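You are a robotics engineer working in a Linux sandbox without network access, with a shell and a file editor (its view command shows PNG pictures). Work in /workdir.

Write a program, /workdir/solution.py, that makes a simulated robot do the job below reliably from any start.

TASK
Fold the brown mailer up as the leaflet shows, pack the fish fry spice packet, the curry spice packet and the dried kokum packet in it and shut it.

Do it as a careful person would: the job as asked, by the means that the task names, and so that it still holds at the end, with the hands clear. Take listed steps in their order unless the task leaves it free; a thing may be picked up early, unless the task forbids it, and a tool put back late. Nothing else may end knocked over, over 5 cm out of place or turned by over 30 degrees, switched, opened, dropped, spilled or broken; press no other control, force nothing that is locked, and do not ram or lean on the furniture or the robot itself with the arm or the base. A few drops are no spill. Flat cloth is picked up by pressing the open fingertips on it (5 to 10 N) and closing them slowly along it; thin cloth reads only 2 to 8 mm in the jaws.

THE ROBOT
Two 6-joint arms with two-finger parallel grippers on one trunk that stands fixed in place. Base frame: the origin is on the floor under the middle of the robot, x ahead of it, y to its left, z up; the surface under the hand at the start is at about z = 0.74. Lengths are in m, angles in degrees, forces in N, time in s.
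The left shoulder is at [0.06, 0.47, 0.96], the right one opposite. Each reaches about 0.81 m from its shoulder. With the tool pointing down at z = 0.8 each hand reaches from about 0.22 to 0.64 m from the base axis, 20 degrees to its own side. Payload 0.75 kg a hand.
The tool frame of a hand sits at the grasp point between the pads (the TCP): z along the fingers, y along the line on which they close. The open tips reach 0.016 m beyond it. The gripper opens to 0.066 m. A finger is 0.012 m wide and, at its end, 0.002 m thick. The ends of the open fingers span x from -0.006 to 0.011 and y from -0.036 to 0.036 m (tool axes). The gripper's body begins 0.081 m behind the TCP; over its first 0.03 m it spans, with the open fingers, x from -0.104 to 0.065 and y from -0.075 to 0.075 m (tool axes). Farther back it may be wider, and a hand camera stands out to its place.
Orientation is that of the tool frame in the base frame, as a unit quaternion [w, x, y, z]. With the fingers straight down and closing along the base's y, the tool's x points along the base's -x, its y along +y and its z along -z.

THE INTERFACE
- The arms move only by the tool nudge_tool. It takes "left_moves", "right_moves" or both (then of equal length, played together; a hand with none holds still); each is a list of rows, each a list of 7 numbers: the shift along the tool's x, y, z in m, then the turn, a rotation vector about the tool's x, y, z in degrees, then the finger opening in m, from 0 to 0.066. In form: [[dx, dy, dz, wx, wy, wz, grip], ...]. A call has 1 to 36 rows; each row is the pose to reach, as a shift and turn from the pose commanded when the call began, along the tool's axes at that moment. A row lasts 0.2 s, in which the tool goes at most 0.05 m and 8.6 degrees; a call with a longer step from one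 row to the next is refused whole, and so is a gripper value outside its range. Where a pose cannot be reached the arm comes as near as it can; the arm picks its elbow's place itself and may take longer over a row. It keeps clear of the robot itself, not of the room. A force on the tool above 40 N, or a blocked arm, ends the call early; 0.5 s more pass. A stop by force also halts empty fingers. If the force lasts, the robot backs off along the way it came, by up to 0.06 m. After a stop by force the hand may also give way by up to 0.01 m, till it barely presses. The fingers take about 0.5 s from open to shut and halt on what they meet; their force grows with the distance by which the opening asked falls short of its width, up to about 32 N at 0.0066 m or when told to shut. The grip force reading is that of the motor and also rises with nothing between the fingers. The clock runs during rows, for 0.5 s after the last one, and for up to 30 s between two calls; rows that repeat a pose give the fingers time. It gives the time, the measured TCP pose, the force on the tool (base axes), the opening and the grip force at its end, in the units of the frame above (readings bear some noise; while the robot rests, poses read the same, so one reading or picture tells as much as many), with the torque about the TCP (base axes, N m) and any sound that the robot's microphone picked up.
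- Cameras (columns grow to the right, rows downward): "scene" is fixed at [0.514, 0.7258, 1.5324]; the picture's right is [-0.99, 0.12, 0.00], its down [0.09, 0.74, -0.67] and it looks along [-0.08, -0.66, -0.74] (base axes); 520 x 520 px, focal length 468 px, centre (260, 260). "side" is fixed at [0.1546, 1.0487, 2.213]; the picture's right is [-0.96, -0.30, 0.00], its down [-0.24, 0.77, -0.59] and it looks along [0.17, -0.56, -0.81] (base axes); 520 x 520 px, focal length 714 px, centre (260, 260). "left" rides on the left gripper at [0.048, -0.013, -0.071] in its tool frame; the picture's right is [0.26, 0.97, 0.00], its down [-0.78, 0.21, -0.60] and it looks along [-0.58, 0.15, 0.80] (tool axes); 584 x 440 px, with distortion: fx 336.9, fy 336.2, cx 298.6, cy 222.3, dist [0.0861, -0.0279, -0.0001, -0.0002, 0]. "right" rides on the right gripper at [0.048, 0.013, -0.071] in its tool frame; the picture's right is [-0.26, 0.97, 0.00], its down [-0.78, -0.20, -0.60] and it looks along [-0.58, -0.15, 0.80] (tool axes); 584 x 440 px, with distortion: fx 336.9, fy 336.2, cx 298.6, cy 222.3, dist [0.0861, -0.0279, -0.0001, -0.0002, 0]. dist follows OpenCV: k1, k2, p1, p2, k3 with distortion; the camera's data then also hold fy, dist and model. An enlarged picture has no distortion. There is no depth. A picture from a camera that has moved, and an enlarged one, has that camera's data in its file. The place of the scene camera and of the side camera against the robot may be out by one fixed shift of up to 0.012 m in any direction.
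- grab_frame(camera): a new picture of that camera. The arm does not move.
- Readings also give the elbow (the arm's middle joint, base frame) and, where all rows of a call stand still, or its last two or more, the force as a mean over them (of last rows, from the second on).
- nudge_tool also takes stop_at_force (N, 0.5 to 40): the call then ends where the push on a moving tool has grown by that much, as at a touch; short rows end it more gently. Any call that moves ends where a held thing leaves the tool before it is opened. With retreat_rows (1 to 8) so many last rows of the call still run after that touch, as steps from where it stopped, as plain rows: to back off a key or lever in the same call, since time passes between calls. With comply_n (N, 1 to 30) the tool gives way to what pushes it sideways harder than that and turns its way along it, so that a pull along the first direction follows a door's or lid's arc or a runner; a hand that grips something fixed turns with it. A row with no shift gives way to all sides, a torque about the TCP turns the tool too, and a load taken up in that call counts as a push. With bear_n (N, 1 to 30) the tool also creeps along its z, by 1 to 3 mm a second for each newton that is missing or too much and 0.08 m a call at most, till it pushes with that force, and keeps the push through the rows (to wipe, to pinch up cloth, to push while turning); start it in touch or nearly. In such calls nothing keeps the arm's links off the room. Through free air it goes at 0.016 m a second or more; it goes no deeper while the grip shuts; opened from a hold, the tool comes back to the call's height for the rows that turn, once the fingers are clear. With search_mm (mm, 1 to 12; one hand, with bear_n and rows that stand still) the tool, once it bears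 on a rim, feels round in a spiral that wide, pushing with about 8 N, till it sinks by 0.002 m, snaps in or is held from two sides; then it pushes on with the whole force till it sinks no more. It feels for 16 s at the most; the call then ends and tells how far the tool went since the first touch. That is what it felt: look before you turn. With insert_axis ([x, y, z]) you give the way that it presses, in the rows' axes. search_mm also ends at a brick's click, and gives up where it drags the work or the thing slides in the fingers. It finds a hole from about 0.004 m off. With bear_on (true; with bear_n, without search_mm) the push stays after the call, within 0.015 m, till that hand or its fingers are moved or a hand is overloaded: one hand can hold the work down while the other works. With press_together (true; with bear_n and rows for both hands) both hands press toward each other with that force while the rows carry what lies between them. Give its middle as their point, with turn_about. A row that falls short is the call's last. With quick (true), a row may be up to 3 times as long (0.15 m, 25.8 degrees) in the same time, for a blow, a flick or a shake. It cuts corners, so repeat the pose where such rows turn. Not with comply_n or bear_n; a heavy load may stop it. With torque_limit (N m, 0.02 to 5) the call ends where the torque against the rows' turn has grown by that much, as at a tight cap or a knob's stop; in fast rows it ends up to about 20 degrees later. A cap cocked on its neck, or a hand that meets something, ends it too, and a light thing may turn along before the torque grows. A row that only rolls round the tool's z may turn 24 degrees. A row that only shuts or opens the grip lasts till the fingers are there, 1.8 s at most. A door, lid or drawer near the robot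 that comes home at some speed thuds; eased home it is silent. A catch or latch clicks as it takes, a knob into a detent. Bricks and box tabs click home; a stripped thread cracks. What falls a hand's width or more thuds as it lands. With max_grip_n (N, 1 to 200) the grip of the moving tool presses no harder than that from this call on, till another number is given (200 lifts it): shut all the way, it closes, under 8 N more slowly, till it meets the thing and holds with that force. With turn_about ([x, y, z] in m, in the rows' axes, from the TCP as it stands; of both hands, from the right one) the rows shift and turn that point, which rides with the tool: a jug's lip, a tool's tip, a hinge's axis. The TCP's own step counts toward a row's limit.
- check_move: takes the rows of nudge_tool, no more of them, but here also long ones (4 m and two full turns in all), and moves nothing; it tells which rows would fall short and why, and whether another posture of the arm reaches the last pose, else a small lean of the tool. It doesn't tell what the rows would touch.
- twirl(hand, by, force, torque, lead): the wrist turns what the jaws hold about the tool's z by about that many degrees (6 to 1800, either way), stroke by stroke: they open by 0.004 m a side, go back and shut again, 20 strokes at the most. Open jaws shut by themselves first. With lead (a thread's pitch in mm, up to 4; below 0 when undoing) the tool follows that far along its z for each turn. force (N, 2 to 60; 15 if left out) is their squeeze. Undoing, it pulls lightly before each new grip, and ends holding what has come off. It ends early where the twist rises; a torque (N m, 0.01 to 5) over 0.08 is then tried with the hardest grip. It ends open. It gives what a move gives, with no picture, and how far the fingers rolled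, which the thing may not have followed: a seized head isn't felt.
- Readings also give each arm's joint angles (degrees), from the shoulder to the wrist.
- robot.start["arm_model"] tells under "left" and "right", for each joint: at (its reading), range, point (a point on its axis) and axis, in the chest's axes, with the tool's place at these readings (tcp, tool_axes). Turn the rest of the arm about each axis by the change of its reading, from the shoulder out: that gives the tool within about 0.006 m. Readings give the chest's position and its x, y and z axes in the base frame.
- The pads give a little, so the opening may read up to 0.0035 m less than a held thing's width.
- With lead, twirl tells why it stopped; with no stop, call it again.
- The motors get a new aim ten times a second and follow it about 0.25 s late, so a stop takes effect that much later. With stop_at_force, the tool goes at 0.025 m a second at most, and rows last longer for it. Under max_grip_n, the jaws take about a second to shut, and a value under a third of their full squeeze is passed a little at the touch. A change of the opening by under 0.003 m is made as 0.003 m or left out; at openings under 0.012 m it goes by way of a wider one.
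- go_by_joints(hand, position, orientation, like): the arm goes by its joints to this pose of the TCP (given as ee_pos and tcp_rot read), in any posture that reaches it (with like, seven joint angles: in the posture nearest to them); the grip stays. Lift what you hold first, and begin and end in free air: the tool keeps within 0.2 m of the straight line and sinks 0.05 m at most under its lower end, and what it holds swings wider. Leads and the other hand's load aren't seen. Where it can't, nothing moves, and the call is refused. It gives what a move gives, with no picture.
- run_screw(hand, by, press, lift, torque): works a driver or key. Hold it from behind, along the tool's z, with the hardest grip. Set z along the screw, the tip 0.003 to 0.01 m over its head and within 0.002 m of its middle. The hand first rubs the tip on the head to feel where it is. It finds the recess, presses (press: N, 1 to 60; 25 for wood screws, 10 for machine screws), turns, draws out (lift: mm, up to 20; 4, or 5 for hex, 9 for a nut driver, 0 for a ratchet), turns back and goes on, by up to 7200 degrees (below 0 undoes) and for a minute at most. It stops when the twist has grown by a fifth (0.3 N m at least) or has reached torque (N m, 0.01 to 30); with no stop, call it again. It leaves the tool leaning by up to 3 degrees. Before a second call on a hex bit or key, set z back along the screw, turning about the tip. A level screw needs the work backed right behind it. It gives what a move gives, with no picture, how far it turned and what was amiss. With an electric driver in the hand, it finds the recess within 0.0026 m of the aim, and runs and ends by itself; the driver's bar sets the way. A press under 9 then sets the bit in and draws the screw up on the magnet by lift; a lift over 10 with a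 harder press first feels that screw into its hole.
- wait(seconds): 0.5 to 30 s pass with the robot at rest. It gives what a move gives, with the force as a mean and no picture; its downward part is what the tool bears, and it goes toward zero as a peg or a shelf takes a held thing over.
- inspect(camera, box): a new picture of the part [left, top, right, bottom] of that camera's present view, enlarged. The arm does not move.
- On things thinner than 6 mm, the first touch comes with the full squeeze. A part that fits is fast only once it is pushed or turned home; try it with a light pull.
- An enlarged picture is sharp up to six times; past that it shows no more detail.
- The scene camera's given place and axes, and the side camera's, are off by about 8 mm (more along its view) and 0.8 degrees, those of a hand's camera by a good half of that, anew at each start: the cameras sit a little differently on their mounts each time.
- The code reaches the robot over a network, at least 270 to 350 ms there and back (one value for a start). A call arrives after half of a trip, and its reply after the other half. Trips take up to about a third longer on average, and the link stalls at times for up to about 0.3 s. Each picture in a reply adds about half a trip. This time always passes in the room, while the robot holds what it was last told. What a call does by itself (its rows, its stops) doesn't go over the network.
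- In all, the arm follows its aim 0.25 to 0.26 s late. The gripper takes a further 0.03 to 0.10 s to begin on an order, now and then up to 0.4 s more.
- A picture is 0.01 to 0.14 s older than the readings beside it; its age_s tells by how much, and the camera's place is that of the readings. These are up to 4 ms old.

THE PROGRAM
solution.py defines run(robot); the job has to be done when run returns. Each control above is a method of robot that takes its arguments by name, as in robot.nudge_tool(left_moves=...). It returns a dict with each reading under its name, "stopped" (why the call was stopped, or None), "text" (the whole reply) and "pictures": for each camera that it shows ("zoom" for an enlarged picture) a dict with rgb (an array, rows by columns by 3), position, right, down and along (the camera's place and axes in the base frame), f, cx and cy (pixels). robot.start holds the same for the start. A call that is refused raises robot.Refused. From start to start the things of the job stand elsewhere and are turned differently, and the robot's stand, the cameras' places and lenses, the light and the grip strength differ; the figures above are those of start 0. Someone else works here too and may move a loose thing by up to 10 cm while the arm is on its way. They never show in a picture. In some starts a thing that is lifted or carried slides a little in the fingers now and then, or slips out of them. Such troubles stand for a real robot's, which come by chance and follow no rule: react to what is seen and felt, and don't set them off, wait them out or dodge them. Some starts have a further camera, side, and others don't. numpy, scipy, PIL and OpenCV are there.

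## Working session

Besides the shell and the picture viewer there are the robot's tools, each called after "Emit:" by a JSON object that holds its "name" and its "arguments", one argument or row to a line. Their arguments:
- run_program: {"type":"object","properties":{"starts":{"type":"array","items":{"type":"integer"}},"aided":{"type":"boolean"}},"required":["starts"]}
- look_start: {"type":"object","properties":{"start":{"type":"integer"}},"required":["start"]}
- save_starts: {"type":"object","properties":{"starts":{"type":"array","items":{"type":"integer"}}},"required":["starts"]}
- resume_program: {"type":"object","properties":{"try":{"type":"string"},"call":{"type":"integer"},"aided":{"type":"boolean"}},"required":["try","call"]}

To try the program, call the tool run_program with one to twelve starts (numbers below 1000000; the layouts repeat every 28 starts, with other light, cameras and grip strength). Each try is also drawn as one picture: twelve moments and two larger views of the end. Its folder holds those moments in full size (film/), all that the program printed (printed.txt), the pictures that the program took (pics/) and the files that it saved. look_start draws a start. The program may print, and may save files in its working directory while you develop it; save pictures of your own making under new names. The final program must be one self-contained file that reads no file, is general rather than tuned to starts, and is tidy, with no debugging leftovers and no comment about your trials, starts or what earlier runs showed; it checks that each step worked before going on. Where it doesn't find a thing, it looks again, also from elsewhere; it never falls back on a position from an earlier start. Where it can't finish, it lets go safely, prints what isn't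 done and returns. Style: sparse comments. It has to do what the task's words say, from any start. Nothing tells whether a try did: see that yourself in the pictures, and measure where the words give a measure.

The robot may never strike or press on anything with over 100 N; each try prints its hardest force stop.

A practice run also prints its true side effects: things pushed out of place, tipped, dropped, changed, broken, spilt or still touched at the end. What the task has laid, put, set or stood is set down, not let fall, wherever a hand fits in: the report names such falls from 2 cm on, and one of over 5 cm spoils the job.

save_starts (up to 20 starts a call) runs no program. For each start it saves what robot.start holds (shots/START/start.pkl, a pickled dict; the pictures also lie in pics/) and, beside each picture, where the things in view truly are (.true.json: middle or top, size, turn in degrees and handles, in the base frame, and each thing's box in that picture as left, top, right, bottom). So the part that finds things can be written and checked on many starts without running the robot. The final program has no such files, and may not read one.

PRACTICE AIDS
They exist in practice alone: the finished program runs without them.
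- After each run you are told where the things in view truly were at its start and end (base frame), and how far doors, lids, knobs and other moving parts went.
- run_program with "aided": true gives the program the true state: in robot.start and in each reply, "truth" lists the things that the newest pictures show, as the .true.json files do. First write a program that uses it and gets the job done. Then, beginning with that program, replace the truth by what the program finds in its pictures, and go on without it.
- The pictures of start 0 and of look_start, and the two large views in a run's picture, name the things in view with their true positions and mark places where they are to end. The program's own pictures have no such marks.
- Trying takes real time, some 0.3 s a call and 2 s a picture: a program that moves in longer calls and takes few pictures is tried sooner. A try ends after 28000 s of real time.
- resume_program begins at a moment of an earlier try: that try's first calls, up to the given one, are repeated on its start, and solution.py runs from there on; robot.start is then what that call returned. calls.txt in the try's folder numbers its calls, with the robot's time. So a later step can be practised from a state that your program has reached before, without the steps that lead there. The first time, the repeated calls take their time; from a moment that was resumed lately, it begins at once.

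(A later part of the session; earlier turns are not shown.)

Emit:
{"name": "resume_program", "arguments": {
  "try": "023_start23",
  "call": 68,
  "aided": true
}}

```text
start 23: the program ran to its end; ended at 225 s after 73 calls; force stops 0; side effects: spice mailer is still touched; picture: runs/024_start23/film.png
truly, at the start (base frame, m): brown mailer middle [0.397, 0.313, 0.741], turned -111.0 degrees; fish fry spice packet middle [0.327, -0.259, 0.752], turned 6.0 degrees; brown mailer inside top [0.4, 0.312, 0.743], turned -111.0 degrees; curry spice packet middle [0.322, -0.164, 0.752], turned -1.0 degrees; dried kokum packet middle [0.317, -0.069, 0.752], turned 5.0 degrees; narrow parcel tray middle [0.322, -0.164, 0.745], turned 3.0 degrees; brown mailer right front ear middle [0.272, 0.23, 0.741], turned to -0.0 degrees (shut 90.0, open 0.0); brown mailer right outer wall middle [0.347, 0.183, 0.741], turned to -0.0 degrees (shut 90.0, open 0.0); brown mailer right inner wall middle [0.319, 0.109, 0.741], turned to 0.0 degrees (shut 90.0, open 0.0); brown mailer front wall middle [0.315, 0.345, 0.741], turned to -0.0 degrees (shut 90.0, open 0.0); brown mailer right wall top middle [0.332, 0.145, 0.741], turned to 0.0 degrees (shut 90.0, open 0.0); brown mailer right back ear middle [0.434, 0.168, 0.741], turned to 0.0 degrees (shut 90.0, open 0.0); brown mailer back wall middle [0.479, 0.282, 0.741], turned to -0.0 degrees (shut 90.0, open 0.0); brown mailer left front ear middle [0.359, 0.459, 0.741], turned to -0.0 degrees (shut 90.0, open 0.0); brown mailer right lid wing middle [0.516, 0.141, 0.741], turned to 0.0 degrees (shut 90.0, open 0.0); brown mailer left outer wall middle [0.446, 0.444, 0.741], turned to -0.0 degrees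 (shut 90.0, open 0.0)
truly, at the end (base frame, m): brown mailer middle [0.363, 0.251, 0.741], turned -95.0 degrees; fish fry spice packet middle [0.327, -0.259, 0.752], turned 6.0 degrees; brown mailer inside top [0.367, 0.251, 0.743], turned -95.0 degrees; curry spice packet middle [0.322, -0.164, 0.752], turned -1.0 degrees; dried kokum packet middle [0.317, -0.069, 0.752], turned 5.0 degrees; brown mailer right back ear middle [0.42, 0.124, 0.773], turned to -19.1 degrees (shut 90.0, open 0.0); brown mailer right outer wall middle [0.35, 0.112, 0.742], turned to 0.2 degrees (shut 90.0, open 0.0); brown mailer left inner wall middle [0.383, 0.469, 0.742], turned to 0.6 degrees (shut 90.0, open 0.0); brown mailer left wall top middle [0.379, 0.43, 0.742], turned to 0.5 degrees (shut 90.0, open 0.0); brown mailer right wall top middle [0.347, 0.072, 0.742], turned to -0.2 degrees (shut 90.0, open 0.0); brown mailer back wall middle [0.424, 0.245, 0.777], turned to 74.9 degrees (shut 90.0, open 0.0); brown mailer left outer wall middle [0.376, 0.39, 0.742], turned to -0.0 degrees (shut 90.0, open 0.0); brown mailer right front ear middle [0.266, 0.137, 0.742], turned to 0.1 degrees (shut 90.0, open 0.0); brown mailer right lid wing middle [0.462, 0.123, 0.842], turned to -10.6 degrees (shut 90.0, open 0.0); brown mailer right inner wall middle [0.343, 0.033, 0.742], turned to 0.1 degrees (shut 90.0, open 0.0); brown mailer left front ear middle [0.288, 0.381, 0.742], turned to 0.2 degrees (shut 90.0, open 0.0)
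truly, parts that move: brown mailer right front ear turns from 90 (shut) to 0 (open) degrees: -0 at the start, -0 to 0.1 on the way, 0.1 at the end; brown mailer right outer wall turns from 90 (shut) to 0 (open) degrees: -0 at the start, -0 to 0.2 on the way, 0.2 at the end; brown mailer right inner wall turns from 90 (shut) to 0 (open) degrees: 0 at the start, 0 to 0.2 on the way, 0.1 at the end; brown mailer front wall turns from 90 (shut) to 0 (open) degrees: -0 at the start, -0 to 0.2 on the way, 0.2 at the end; brown mailer right wall top turns from 90 (shut) to 0 (open) degrees: 0 at the start, -0.2 to 0 on the way, -0.2 at the end; brown mailer right back ear turns from 90 (shut) to 0 (open) degrees: 0 at the start, -38.2 to 0.1 on the way, -19.1 at the end; brown mailer back wall turns from 90 (shut) to 0 (open) degrees: -0 at the start, -0 to 150.6 on the way, 74.9 at the end; brown mailer left front ear turns from 90 (shut) to 0 (open) degrees: -0 at the start, -0 to 0.2 on the way, 0.2 at the end
```

```bash
cd /workdir; ./nt | cut -c1-250
```

```text
== 024_start23
68 122s >> exp
73 look l 95 3 -0 .7 back=77(75) lid=-34(-32) lbe=-24 lwing=7? rbe=-20(-19)? rwing=-10(-11)
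front 10 7 3 8 0 short 1 [20.3 .2 2.8] [-2. . 2.] -> [16.3 -1.2 14.5] .2 | 363 252 -1 -5/0 [17.2 -1.9 2.7].2 [16.7 -1.9 8.8].2 [16.3 -1.2 14.5].2
front 10 7 3 8 0 short 0 [20.1 1.1 2.6] [-2. 1. 2.] -> [16.3 .2 13.7] .2 | 363 252 -1 -5/0
front 10 10 3 8 0 short 0 [20.1 1. 2.3] [-2. 1. .] -> [21.3 -.2 13.8] .2 | 363 252 -1 -5/0
front 7 7 3 8 0 short 2 [16.5 1.1 2.3] [-2. 2. 1.] -> [18.2 .4 15.1] .2 | 363 252 -1 -5/0
front 10 7 3 0 0 short 0 [23.4 1.3 3.6] [-. 2. 1.] -> [17.8 -.5 13.2] .2 | 363 252 -1 -5/0
front 10 7 1.5 8 0 short 0 [19.7 2. 2.8] [-2. 1. 1.] -> [15.6 2.5 13.4] .2 | 363 252 -1 -5/0
lin 10 7 3 8 0 short 0 [5. -1. -.] [3. 12. 3.] -> [6.8 1. 17.8] 7.0 | 363 251 -1 -5/0 [4.9 -1. .5].0 [4.9 1.7 8.5].6 [6.8 1. 17.8]7.0
lin 10 7 3 8 0 short 0 [5.3 -1.1 -.2] [2. 12. 8.] -> [7. -.7 16.6] 6.8 | 363 251 -1 -5/0
lin 8 5 3 8 0 short 1 [6. -.6 .1] [2. 11. 7.] -> [7.5 -.2 17.8] 4.6 | 363 251 -1 -5/0
lin 7 7 1.5 8 0 short 0 [5.4 -1. .4] [3. 9. 4.] -> [7.6 -1.2 17.5] 7.2 | 363 251 -1 -5/0
141 225s >> end
```

```bash
cd /workdir && ls && wc -l src/* tools/* && cat src/a_core.py
```

```text
lg
mk.sh
nt
old
pics
runs
shots
solution.py
src
start0
tools
view
  246 src/a_core.py
   52 src/b_model.py
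  354 src/c_sight.py
  278 src/m_steps.py
   44 src/x_exp.py
   62 src/z_dev.py
   64 tools/b.py
   47 tools/dry.py
   20 tools/lay.py
   90 tools/model.py
   14 tools/mont.py
    8 tools/ortho.py
   12 tools/ov.py
   16 tools/plot.py
   11 tools/sv.py
   27 tools/top.py
   21 tools/v.py
 1366 total
"""Folds a roll-end mailer, packs three packets into it and shuts it."""
import cv2
import numpy as np
from scipy.linalg import block_diag
from scipy.ndimage import gaussian_filter1d, minimum_filter1d
from scipy.spatial.transform import Rotation

TABLE = 0.74
OPEN = 0.066
TIP = np.array([0.0028, 0, 0.016])
UP = np.array([0.0, 0.0, 1.0])


class Trouble(Exception):
    """A step that could not be done."""


def rot(vector):
    return cv2.Rodrigues(np.asarray(vector, float))[0]


def rotvec(matrix):
    return Rotation.from_matrix(matrix).as_rotvec()


def rot_y(degrees):
    c, s = np.cos(np.radians(degrees)), np.sin(np.radians(degrees))
    return np.array([[c, 0, s], [0, 1, 0], [-s, 0, c]])


def rot_z(degrees):
    c, s = np.cos(np.radians(degrees)), np.sin(np.radians(degrees))
    return np.array([[c, -s, 0], [s, c, 0], [0, 0, 1]])


def tool(heading, tilt=0, roll=0):
    """Tool axes: the fingers lean out of the vertical by tilt, towards heading."""
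    return rot_z(heading) @ rot_y(180 - tilt) @ rot_z(roll)


def lowest(axes):
    """How far a fingertip's lowest corner lies under its middle."""
    return np.abs(axes[2, :2]) @ [0.0047, 0.002]


def between(a, b, step, turn):
    """Poses (position, axes, opening) after a, up to b, in even steps."""
    w = rotvec(a[1].T @ b[1])
    n = int(np.ceil(max(1, np.linalg.norm(b[0] - a[0]) / step, np.degrees(np.linalg.norm(w)) / turn)))
    return [(a[0] + (b[0] - a[0]) * t, a[1] @ rot(w * t), a[2] + (b[2] - a[2]) * t)
            for t in np.arange(1, n + 1) / n]


# ---------------------------------------------------------------- arms

class Arm:
    """One arm, with its sag, joint friction and softness allowed for."""

    UPPER, BEND, FORE, HAND = 0.30594, 11.31, 0.3, 0.1996
    LOW = np.array([-172, -100, 5, -172, 8, -172])
    HIGH = np.array([172, 68, 175, 172, 123, 172])
    STIFFNESS = np.array([1.1, 5.5, 4.3, 1.0, 1.0, 0.2])

    def __init__(self, rig, name):
        self.rig, self.name = rig, name
        self.side = 1 if name == 'left' else -1
        self.shoulder = np.array([0.06, 0.47 * self.side, 0.96])
        self.error = np.zeros(9)
        self.way = np.zeros(6)
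        self.reset(min(OPEN, self.width()))

    def reset(self, grip):
        self.sent, self.aim = (*self.reading(), grip), (*self.read(), grip)
        self.q = self.strained = self.joints()
        self.push, self.unsure = np.zeros(3), True

    def reading(self):
        w, x, y, z = self.rig.state[self.name + '_tcp_rot']
        return np.array(self.rig.state[self.name + '_ee_pos']), Rotation.from_quat([x, y, z, w]).as_matrix()

    def read(self, error=None):
        """Where the tool truly is, given the errors of the six joint readings and of the shoulder's place."""
        error = self.error if error is None else error
        p, axes = self.reading()
        (a, plain), (b, true) = self.links(self.joints())[:2], self.links(self.joints() + error[:6])[:2]
        return p + b - a + error[6:], true @ plain.T @ axes

    def joints(self):
        return np.delete(self.rig.state[self.name + '_joint angles'], 2)

    def width(self):
        return self.rig.state[self.name + '_width']

    def force(self):
        return np.array(self.rig.state[self.name + '_contact_force'])

    def links(self, q):
        """Tool position and axes, and each joint's point and axis."""
        waist = rot_z(-self.side * q[0])
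        upper = waist @ rot_y(q[1])
        fore = upper @ rot_y(q[2])
        rolled = fore @ rot_z(-self.side * q[3])
        axes = rolled @ rot_y(q[4]) @ rot_z(-self.side * q[5])
        elbow = self.shoulder + upper @ [0.06, 0, 0.3]
        wrist = elbow + fore[:, 2] * self.FORE
        points = np.array([self.shoulder, self.shoulder, elbow, wrist, wrist, wrist])
        spins = np.array([-self.side * UP, waist[:, 1], waist[:, 1], -self.side * fore[:, 2],
                          rolled[:, 1], -self.side * axes[:, 2]])
        return wrist + axes[:, 2] * self.HAND, axes, points, spins

    def solve(self, p, axes, slack=0):
        """Joint readings for a true tool pose, or None; the last joint may stay short by slack."""
        d = p - self.error[6:] - axes[:, 2] * self.HAND - self.shoulder
        span = np.linalg.norm(d)
        if not 0.12 < span < self.UPPER + self.FORE - 0.006:
            return None
        heading = np.degrees(np.arctan2(d[1], d[0]))
        slope = np.degrees(np.arccos(d[2] / span))
        upper, fore = (np.degrees(np.arccos((a * a + span * span - b * b) / (2 * a * span)))
                       for a, b in ((self.UPPER, self.FORE), (self.FORE, self.UPPER)))
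        lift = slope - upper - self.BEND
        m = (rot_z(heading) @ rot_y(slope + fore)).T @ axes
        a, b, c = np.degrees([np.arctan2(m[1, 2], m[0, 2]), np.arccos(np.clip(m[2, 2], -1, 1)),
                              np.arctan2(m[2, 1], -m[2, 0])])
        q = np.array([-self.side * heading, lift, slope + fore - lift, -self.side * a, b, -self.side * c])
        q -= self.error[:6]
        q[5] = np.clip(q[5], -170, 170) if abs(q[5]) < 170 + slack else q[5]
        return q if np.all((q > self.LOW) & (q < self.HIGH)) else None

    def nearest(self, p, axes):
        """Joint readings for a pose, with the tool leaning a little about its tip where that is needed to reach."""
        tip = p + axes @ TIP
        spin = np.cross(axes[:, 2], tip - self.shoulder)
        for lean in np.arange(0, 12, 0.5):
            leaning = rot(spin * np.radians(lean) / np.linalg.norm(spin)) @ axes
            q = self.solve(tip - leaning @ TIP, leaning, 9)
            if q is not None:
                if lean or abs(q[5]) == 170: say('LEAN', self.name, lean, q[5].round(), tip.round(2))  #dev
                return q
        raise Trouble(f'the {self.name} hand cannot reach {p.round(2)}')

    def pointing(self, tip):
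        """An easy pose with the shut fingers' tip at a point."""
        out = (tip - self.shoulder)[:2]
        axes = tool(np.degrees(np.arctan2(out[1], out[0])), np.interp(np.linalg.norm(out), (0.45, 0.72), (8, 40)))
        return tip - axes @ TIP, axes, 0.0

    def command(self, pose, push):
        """The pose to ask for so that the arm rests at pose and pushes with push."""
        q = self.nearest(*pose[:2])
        p, _, points, spins = self.links(q)
        lever = np.cross(spins, p - points)
        strained = q + lever @ push / self.STIFFNESS
        self.way = np.clip(self.way + (strained - self.strained) / 0.1, -1, 1)
        self.q, self.strained = q, strained
        elbow, wrist, hand = (np.hypot(*(x - self.shoulder)[:2]) for x in (points[2], points[3], p))
        load = 0.4 * elbow + 0.4 * wrist + 0.2 * hand
        sag = np.array([0, 3.35 * load, 1.35 * (0.7 * wrist + 0.3 * hand - elbow),
                        -1.5 * lever[3, 2], -lever[4, 2], 0])
        friction = np.array([0.15, 0.05 + 2 * load, 0.43, 0.18, 0.2, 0.18])
        return (*self.links(strained - sag + friction * self.way)[:2], pose[2])

    def rows(self, poses, push=(0, 0, 0), step=0.035, turn=7.5, dwell=0):
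        """Rows through the poses; the push goes over evenly into the new one."""
        path = [self.aim]
        for pose in poses:
            path += between(path[-1], pose, step, turn)
        quick = 3 if step > 0.05 else 1
        rows = [self.sent]
        for i, pose in enumerate(path[1:], 1):
            now = self.push + (np.array(push) - self.push) * i / (len(path) - 1)
            rows += between(rows[-1], self.command(pose, now), 0.049 * quick, 8.5 * quick)
        self.aim, self.sent, self.push = path[-1], rows[-1], np.array(push, float)
        return rows[1:] + rows[-1:] * round(dwell / 0.2)

    def go(self, *poses, **options):
        self.rig.go({self: poses}, **options)

    def shifted(self, shift=(0, 0, 0), grip=None):
        return self.aim[0] + shift, self.aim[1], self.aim[2] if grip is None else grip

    def route(self, pose):
        """Poses on the straight way in joint space to a pose."""
        goal = self.nearest(*pose[:2])
        n = int(np.abs(goal - self.q).max() / 17) + 1
        poses = []
        for t in np.arange(1, n + 1) / n:
            p, axes = self.links(self.q + (goal - self.q) * t + self.error[:6])[:2]
            p += self.error[6:]
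            p[2] = max(p[2], min(pose[0][2], self.aim[0][2]))
            poses.append((p, axes, pose[2]))
        return poses

    def travel(self, pose):
        self.rig.travel({self: pose})

    def jump(self, pose):
        """Go by joints, after which the commanded pose is known exactly."""
        p, axes, _ = self.command(pose, np.zeros(3))
        x, y, z, w = map(float, Rotation.from_matrix(axes).as_quat())
        self.rig.state = self.rig.robot.go_by_joints(
            hand=self.name, position=p.tolist(), orientation=[w, x, y, z], like=np.insert(self.q, 2, 0).tolist())
        self.sent, self.aim, self.push = (p, axes, self.aim[2]), (*pose[:2], self.aim[2]), np.zeros(3)
        self.unsure = False
        self.rig.log([self])  #dev


class Rig:
    """The robot's two arms and its latest readings."""

    def __init__(self, robot):
        self.robot, self.state = robot, robot.start
        self.left, self.right = Arm(self, 'left'), Arm(self, 'right')

    def play(self, moves, **options):
        """Play the rows of one or both arms: {arm: (pose commanded before, rows)}."""
        count = max(len(rows) for _, rows in moves.values())
        for first in range(0, count, 36):
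            call = {}
            for arm, (start, rows) in moves.items():
                rows = [start] + rows + rows[-1:] * (count - len(rows))
                p, axes, _ = rows[first]
                call[arm.name + '_moves'] = [
                    [*map(float, (*(axes.T @ (q - p)), *np.degrees(rotvec(axes.T @ r)), np.clip(grip, 0, OPEN)))]
                    for q, r, grip in rows[first + 1:first + 37]]
            self.state = self.robot.nudge_tool(**call, **options)
            self.log(moves)  #dev
            for arm in moves:
                arm.unsure |= any(key.startswith(arm.name + ' hand out of reach') for key in self.state)
            if self.state['stopped']:
                for arm in moves:
                    arm.reset(arm.aim[2])
                raise Trouble('a move was cut short')

    def go(self, paths, push=(0, 0, 0), **options):
        """Move one or both arms through their poses: {arm: poses}."""
        self.play({arm: (arm.sent, arm.rows(poses, push[arm] if isinstance(push, dict) else push, **options))
                   for arm, poses in paths.items()})

    def travel(self, goals):
        """Move one or both arms quickly through free air: {arm: pose}."""
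        self.play({arm: (arm.sent, arm.rows(arm.route(pose), step=0.09, turn=22, dwell=0.2))
                   for arm, pose in goals.items()}, quick=True)
        for arm in goals:
            if arm.unsure:
                arm.jump(arm.aim)
```

```bash
cd /workdir && cat src/b_model.py src/m_steps.py
```

```text
# ---------------------------------------------------------------- the mailer's shape

def die_cut():
    """Panels of the flat blank: parent, a point on the crease, its axis, outline.

    The frame's origin is the middle of the base; x runs from front to back, y to the left.
    """
    def rect(x0, x1, y0, y1):
        return [(x0, y0), (x1, y0), (x1, y1), (x0, y1)]

    panels = {
        'base': (None, None, None, rect(-0.0515, 0.0515, -0.103, 0.103)),
        'front': ('base', (-0.0515, 0), (0, 1), rect(-0.125, -0.0515, -0.1, 0.1)),
        'back': ('base', (0.0515, 0), (0, -1), rect(0.0515, 0.125, -0.1, 0.1)),
        'lid': ('back', (0.125, 0), (0, -1), rect(0.125, 0.224, -0.0924, 0.0924)),
        'tuck': ('lid', (0.224, 0), (0, -1), [(0.224, -0.088), (0.272, -0.088), (0.286, -0.082), (0.292, -0.068),
                                              (0.292, 0.068), (0.286, 0.082), (0.272, 0.088), (0.224, 0.088)]),
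    }
    ear = [(0.0545, 0.1), (0.1225, 0.1), (0.1225, 0.12), (0.105, 0.148), (0.0545, 0.148)]
    for n, s in (('l', 1), ('r', -1)):
        for name, parent, outline in (
                ('fe', 'front', [(-x, y) for x, y in ear]),
                ('be', 'back', ear),
                ('out', 'base', rect(-0.053, 0.053, 0.1032, 0.1763)),
                ('top', n + 'out', rect(-0.049, 0.049, 0.1763, 0.1833)),
                ('in', n + 'top', [(-0.049, 0.1833), (0.049, 0.1833), (0.0465, 0.2555), (-0.0465, 0.2555)]),
                ('wing', 'lid', [(0.127, 0.0924), (0.217, 0.0924), (0.194, 0.156), (0.17, 0.155), (0.143, 0.126)])):
            panels[n + name] = (parent, (0, s * outline[0][1]), (s, 0), [(x, s * y) for x, y in outline])
    return panels


PANELS = die_cut()
HALF = 0.0015


def frames(angles):
    """Turn and shift of each panel, for crease angles in degrees."""
    result = {'base': (np.eye(3), UP * HALF)}
    for name, (parent, point, axis, _) in PANELS.items():
        if parent:
            axes, shift = result[parent]
            turn, point = rot(np.radians(angles.get(name, 0)) * np.array([*axis, 0])), np.array([*point, 0])
            result[name] = (axes @ turn, shift + axes @ (point - turn @ point))
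    return result


def on(angles, name, x, y, z=0.0):
    """Where a point of the flat blank gets to."""
    axes, shift = frames(angles)[name]
    return axes @ [x, y, z] + shift


# ---------------------------------------------------------------- the job

class Job:
    """Points and leans are given in the mailer's frame for the left hand, and are mirrored for the right."""

    def __init__(self, robot):
        self.rig = Rig(robot)
        self.left, self.right = self.rig.left, self.rig.right
        self.scene = Scene(self.rig)

    def place(self, point, pose=None):
        x, y, yaw = self.scene.pose if pose is None else pose
        return np.array([x, y, TABLE]) + rot_z(yaw) @ point

    def towards(self, arm, vector):
        return rot_z(self.scene.pose[2]) @ (np.array(vector, float) * [1, arm.side, 1])

    def at(self, arm, point, lean, grip=0.0, finger=0):
        """Pose with one fingertip, or the middle between both, at a point."""
        mirror = np.diag([1, arm.side, 1])
        axes = rot_z(self.scene.pose[2]) @ mirror @ (tool(*lean) if np.ndim(lean) == 1 else lean) @ mirror
        return self.place(mirror @ point) - axes @ (TIP + [0, arm.side * finger * grip / 2, 0]), axes, grip

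    def view(self, arm, point, heading, slant, distance):
        """Pose from which the hand's camera sees a point between the open fingers."""
        p, axes, _ = self.at(arm, point, (heading, slant - 27))
        sight = np.array([-0.455, 0.117 * arm.side, 0.883])
        p = p + axes @ (TIP - sight * distance - [0.048, -0.013 * arm.side, -0.071])
        wrist = (p - axes[:, 2] * arm.HAND - arm.shoulder) * [1, 1, 0]
        span = np.linalg.norm(wrist)
        farthest = np.sqrt(0.58 ** 2 - (p[2] - axes[2, 2] * arm.HAND - arm.shoulder[2]) ** 2)
        return p - wrist * max(0, 1 - farthest / span), axes, OPEN

    def look(self, arm, *view, still=False, **options):
        if view:
            arm.travel(self.view(arm, *view))
        if not still:
            self.scene.loosen()
        return self.scene.look(arm, **options)

    def press(self, poses, force):
        """Bring hands down on what lies at their poses and keep them pressing: {arm: pose}."""
        poses = {arm: (p + UP * lowest(axes), axes, grip) for arm, (p, axes, grip) in poses.items()}
        self.rig.go({arm: [(p + UP * 0.008, *rest)] for arm, (p, *rest) in poses.items()})
        self.rig.go({arm: [pose] for arm, pose in poses.items()}, push=-UP * force, step=0.004)
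        for _ in range(3):
            gaps = {arm: max(0, arm.aim[0][2] - arm.read()[0][2]) for arm in poses}
            if max(gaps.values()) < 0.002:
                return
            self.rig.go({arm: [arm.shifted(-UP * gap)] for arm, gap in gaps.items()}, push=-UP * force)

    def hold(self, arm, point, lean, force=20):
        pose = self.at(arm, point, lean)
        arm.travel((pose[0] + UP * 0.09, *pose[1:]))
        self.press({arm: pose}, force)

    def leave(self, *arms, height=0.1):
        self.rig.go({arm: [(arm.read()[0] + UP * z, *arm.aim[1:]) for z in (0, 0.004, height)] for arm in arms})

    def slide(self, goal, left_pins, right_pins):
        """Pin flat parts of the mailer with both hands and move it to goal (x, y, yaw)."""
        start = self.scene.pose
        steps = np.linspace(start, start + 1.1 * (goal - start), 5)
        paths = {}
        for arm, pins in ((self.left, left_pins), (self.right, right_pins)):
            for pin in pins:
                path = [arm.pointing(self.place([*pin, 2 * HALF], step)) for step in steps]
                if all(p[0] > 0.25 and arm.solve(p, axes) is not None for p, axes, _ in path):
                    paths[arm] = path
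                    break
            else:
                raise Trouble('the mailer is out of reach')
        self.rig.travel({arm: (path[0][0] + UP * 0.09, *path[0][1:]) for arm, path in paths.items()})
        self.press({arm: path[0] for arm, path in paths.items()}, 9)
        moves = {arm: (arm.sent, []) for arm in paths}
        heights = {arm: arm.read()[0][2] - path[0][0][2] - lowest(path[0][1]) for arm, path in paths.items()}
        for i in range(5):
            for arm, path in paths.items():
                p, axes, grip = path[i]
                way = (path[max(i, 1)][0] - path[max(i, 1) - 1][0]) * [1, 1, 0]
                moves[arm][1].extend(arm.rows([(p + UP * (heights[arm] + lowest(axes)), axes, grip)], step=0.01,
                                              push=9 * (0.55 * way / (np.linalg.norm(way) + 0.002) - UP), dwell=0.2))
            count = max(len(rows) for _, rows in moves.values())
            for _, rows in moves.values():
                rows.extend(rows[-1:] * (count - len(rows)))
        self.rig.play(moves)
        self.leave(*paths)
        self.scene.expect_pose(goal, 0.005 + 0.15 * np.linalg.norm((goal - start)[:2]), 2 + 0.15 * abs(goal - start)[2])

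    def near(self, goal):
        return np.abs((self.scene.pose - goal) / [0.012, 0.01, 4]).max() < 1

    def pry(self, arm, edge, heading, length, angle, roll=-90, force=7):
        """Press an open fingertip against the free edge of a flat panel and lift it by friction."""
        lean, finger = (heading, 8, roll), -np.sign(roll)
        inward = rot_z(heading)[:, 0]
        edge = np.array([*edge, 0])
        outside = edge - inward * 0.006
        arm.travel(self.at(arm, outside + UP * 0.07, lean, OPEN, finger))
        self.press({arm: self.at(arm, outside, lean, OPEN, finger)}, 4)
        inward = self.towards(arm, inward)
        p, axes, _ = self.at(arm, edge, lean, OPEN, finger)
        p[2] = arm.read()[0][2]
        arm.go((p, axes, OPEN), push=inward * 11 - UP, step=0.003, dwell=0.4)
        p = arm.read()[0]
        arm.aim, start, rows = (p, axes, OPEN), arm.sent, []
        for a in np.radians(np.arange(0, angle + 1, 7)):
            rows += arm.rows([(p + length * (inward * (1 - np.cos(a)) + UP * np.sin(a)), axes, OPEN)],
                             push=force * (inward * np.cos(a) - UP * np.sin(a)))
        self.rig.play({arm: (start, rows)})
        self.mark('pried')  #dev
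        arm.go(arm.shifted(-inward * 0.004 + UP * 0.002), arm.shifted(-inward * 0.03 + UP * 0.02))

    def find(self):
        self.scene.expect_pose((0.35, 0.18, 0), 0.1, 30)
        self.right.jump((np.array([0.3, -0.2, 1.0]), tool(45), OPEN))
        self.left.jump(self.view(self.left, (0.04, 0, 0), -35, 25, 0.42))
        self.look(self.left, search=True)
        self.look(self.left, (0.05, 0, 0), -80, 50, 0.3, still=True)
        self.look(self.left, (0.08, 0.03, 0), 0, 40, 0.26, still=True)
        self.left.travel(self.view(self.left, (0.05, 0, 0), -60, 45, 0.4))
        yaw = self.scene.pose[2]
        self.look(self.right, (0.03, 0.05, 0), yaw - 90, 55, 0.3, still=True)
        self.look(self.right, (0.03, 0.08, 0), yaw - 35, 45, 0.27, still=True)

    def square_up(self):
        goal = np.array([np.clip(self.scene.pose[0] - 0.02, 0.295, 0.34), 0.25, 0])
        for _ in range(4):
            if self.near(goal):
                return
            self.slide(goal, [(0.175, 0.12), (0.09, 0.12), (0, 0.14)], [(0, -0.215), (0, -0.14), (0.088, -0.12), (0, -0.07)])
            self.look(self.left, (0.08, 0.05, 0), -50, 35, 0.32, search=True)

    def by_wing(self, back, lid, wing, grip=0.0):
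        """Pose of the left hand that pinches the left wing, for these crease angles."""
        axes, shift = frames({'back': back, 'lid': lid, 'lwing': wing})['lwing']
        return self.at(self.left, axes @ [0.18, 0.12, 0] + shift, axes @ tool(-90 - max(0, back + lid - 30) / 2, 90, -90), grip)

    def lift_wing(self):
        self.hold(self.right, (0.09, 0.12, 0.003), (-58, 42, 0))
        self.look(self.left)
        self.pry(self.left, (0.182, 0.1555), -90, 0.0631, 49)
        self.leave(self.right, height=0.03)
        self.hold(self.right, (max(-0.01, 0.305 - self.scene.pose[0]), 0.05, 0.003), (-50, 42, 0))
        self.look(self.left, (0.16, 0.1, 0), -40, 45, 0.2, lwing=(0, 20))

    def swing_lid(self, stations, dwell):
        """Take the lid by its left wing and lead it through stations (back wall, lid, wing); pause at the farthest."""
        arm = self.left
        p, axes, grip = self.by_wing(*stations[0], 0.04)
        away = self.towards(arm, (0, 0.045, 0))
        arm.travel((p + away + UP * 0.04, axes, grip))
        arm.go((p + away, axes, grip), (p, axes, grip), step=0.015)
        arm.go((p, axes, 0.0), dwell=0.4)
        self.mark('pinched')  #dev
        farthest = np.argmax(stations, 0)[0] + 1
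        arm.go(*(self.by_wing(*angles) for angles in stations[1:farthest]), step=0.02, dwell=dwell)
        self.mark('farthest')  #dev
        arm.go(*(self.by_wing(*angles) for angles in stations[farthest:]), step=0.02)
        arm.go(arm.shifted(grip=0.04))
        arm.go(arm.shifted(self.towards(arm, (0, 0.07, 0.03))))

    def raise_back(self):
        self.swing_lid([(0, 0, 45), (20, 7, 40), (45, 7, 30), (70, 3, 20), (100, -10, 10), (70, -5, 15), (50, -3, 20)], 2)
        self.leave(self.right)
        self.scene.expect(8, lid=-3, lwing=10)
        self.look(self.left, (0.06, 0.03, 0.04), -60, 50, 0.32, back=(0, 25, 45))

    def move_out(self):
        goal = np.array([0.38, 0.25, -8])
        for _ in range(3):
            if self.near(goal):
                return
            self.slide(goal, [(0, 0.225)], [(0, -0.215)])
            self.look(self.left, (0.04, 0.03, 0.04), -60, 50, 0.32)

    def set_back(self):
        self.hold(self.right, (-0.028, 0.06, 0.003), (-62, 45, 0))
        self.look(self.left)
        now = self.scene.angles
        self.swing_lid([(now['back'], now['lid'], 22), (75, -5, 15), (92, -12, 10), (112, -30, 5), (132, -48, 0), (158, -68, -10),
                        (135, -58, -10), (110, -48, -10), (84, -35, -5)], 8)
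        self.leave(self.right, height=0.04)
        self.scene.expect(10, lid=-30, lwing=0, rwing=-5, lbe=-12, rbe=-12)
        self.look(self.left, (0.04, 0.03, 0.05), -60, 55, 0.32, back=(45, 65, 82))
        zoom(self)  #dev

    def pushing(self, arm, angles, name, edge, depth, lean, grip=0.0, finger=0, aside=0):
        """Pose in which a finger's flank bears on a panel's free edge, or its tip on the panel's outer face."""
        axes, shift = frames(angles)[name]
        heading, tilt, roll = lean
        flank = tool(heading, tilt - 20)[:, 2]
        way = flank if flank @ axes[:, 2] < 0 else axes @ rot_z(heading)[:, 0]
        tip = axes @ [*edge, -HALF] + shift + depth * way - 0.004 * tool(heading, tilt + 90)[:, 2]
        return self.at(arm, tip, rot_y(-aside) @ tool(*lean), grip, finger)

    def raise_front(self):
        arm = self.left
        self.hold(self.right, (0.025, 0.088, 0.003), (-88, 45, 0))
        self.look(arm, (-0.06, 0.03, 0), -60, 40, 0.26)
        self.pry(arm, (-0.125, 0.05), 0, 0.0735, 63)
        self.look(arm, (-0.06, 0.03, 0), -60, 40, 0.26, front=(0, 25))
        now = self.scene.angles['front']
        path = [self.pushing(arm, {'front': a}, 'front', (-0.125, 0.04), 0.014, (0, np.interp(a, (50, 135), (3, 28)), 0))
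                for a in np.linspace(now, 140, 12)]
        start = path[0][0] + self.towards(arm, (-0.012, 0, 0))
        arm.travel((start + UP * 0.06, *path[0][1:]))
        arm.go((start, *path[0][1:]))
        arm.go(*path, step=0.015, dwell=6)
        self.mark('front held')  #dev
        arm.go(*path[:3:-1], (path[4][0] + self.towards(arm, (-0.01, 0, 0.06)), *path[4][1:]), step=0.02)
        self.leave(self.right, height=0.002)
        self.right.go(self.right.shifted(-0.12 * self.right.aim[1][:, 2]))
        self.look(arm, (-0.01, 0.03, 0.04), -70, 50, 0.3, front=(30, 55, 80))

    def hold_front(self):
        arm, lean = self.right, (-90, 45, 0)
        p, axes, grip = self.at(arm, on(self.scene.angles, 'front', -0.107, 0.04), lean, 0.05)
        arm.travel((p - 0.05 * axes[:, 2], axes, grip))
        arm.go((p, axes, grip))
        pose = self.at(arm, (-0.0515, 0.04, 0.056), lean)
        arm.go(pose, step=0.004, dwell=0.6)
        arm.go(pose, push=-UP * 8)
        self.scene.expect(3, front=88)
        self.scene.expect_pose()
        self.look(self.left, (0, 0.07, 0.03), -80, 50, 0.27)

    def fold_ear(self, arm, end):
        """Push an ear (end: 1 back, -1 front) round with one finger and pinch it flat against its wall."""
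        def pose(angle, radius, gap):
            c, s = np.cos(np.radians(angle)), np.sin(np.radians(angle))
            inside = radius * s - 0.004 * c
            return self.at(arm, (end * (0.0515 - inside), 0.1 + radius * c + 0.004 * s, 0.014), (-90, 50, 0),
                           max(0, inside + gap), -end)

        path = [pose(a, 0.03, 0.014) for a in (-40, -10, 20, 45, 70, 90, 110)] + [pose(135, 0.025, 0.008)]
        p, axes, _ = self.at(arm, (end * 0.05, 0.084, 0.014), (-90, 50, 0))
        out = self.towards(arm, (0, 0.05, 0.02))
        arm.travel((path[0][0] + out, *path[0][1:]))
        arm.go(*path, step=0.012)
        self.mark('ear round')  #dev
        arm.go((p, axes, 0.0), step=0.006, dwell=1)
        self.mark('ear pinched')  #dev
        arm.go(*path[:4:-1], (path[5][0] + out, *path[5][1:]), step=0.012)
        self.mark('ear free')  #dev

    def left_ears(self):
        for end, name in ((1, 'lbe'), (-1, 'lfe')):
            self.fold_ear(self.left, end)
            self.look(self.left, (0, 0.09, 0.03), -90, 40, 0.25, **{name: (0, 50, 75, 100)})
        zoom(self)  #dev

    def roll(self, arm, stations):
        """Poses that lead the inner wall through stations (outer wall, knee, tilt, opening)."""
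        return [self.pushing(arm, {'lout': out, 'ltop': knee / 2, 'lin': knee / 2}, 'lin', (-0.018, 0.2555), 0.024,
                             (-90, tilt, -90), grip, -1, 6) for out, knee, tilt, grip in stations]

    def left_side(self):
        arm = self.left
        self.look(arm, (0, 0.17, 0), -80, 35, 0.27)
        self.pry(arm, (-0.026, 0.2555), -90, 0.0757, 70)
        self.look(arm, (0, 0.17, 0), -60, 40, 0.27, ltop=(0, 12), lin=(0, 12))
        path = self.roll(arm, [(0, 26, 30, 0), (0, 40, 30, 0), (0, 55, 30, 0), (25, 60, 30, 0), (50, 60, 25, 0.02), (70, 65, 15, 0.05),
                               (85, 80, 5, OPEN), (90, 100, 0, OPEN), (90, 120, 0, 0.056), (90, 140, 0, 0.044), (90, 160, 0, 0.028)])
        start = path[0][0] + self.towards(arm, (0, 0.012, 0.002))
        arm.travel((start + UP * 0.06, *path[0][1:]))
        arm.go((start, *path[0][1:]))
        for pose in path:
            arm.go(pose, step=0.012)
            self.mark('roll')  #dev
        zoom(self)  #dev
        arm.go(self.at(arm, (-0.018, 0.1, 0.024), rot_y(-6) @ tool(-90, 0, -90)), step=0.004, dwell=1)
        self.mark('clicked')  #dev
        zoom(self)  #dev

    STAGES = (find, square_up, lift_wing, raise_back, move_out, set_back, raise_front, hold_front, left_ears, left_side)
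```

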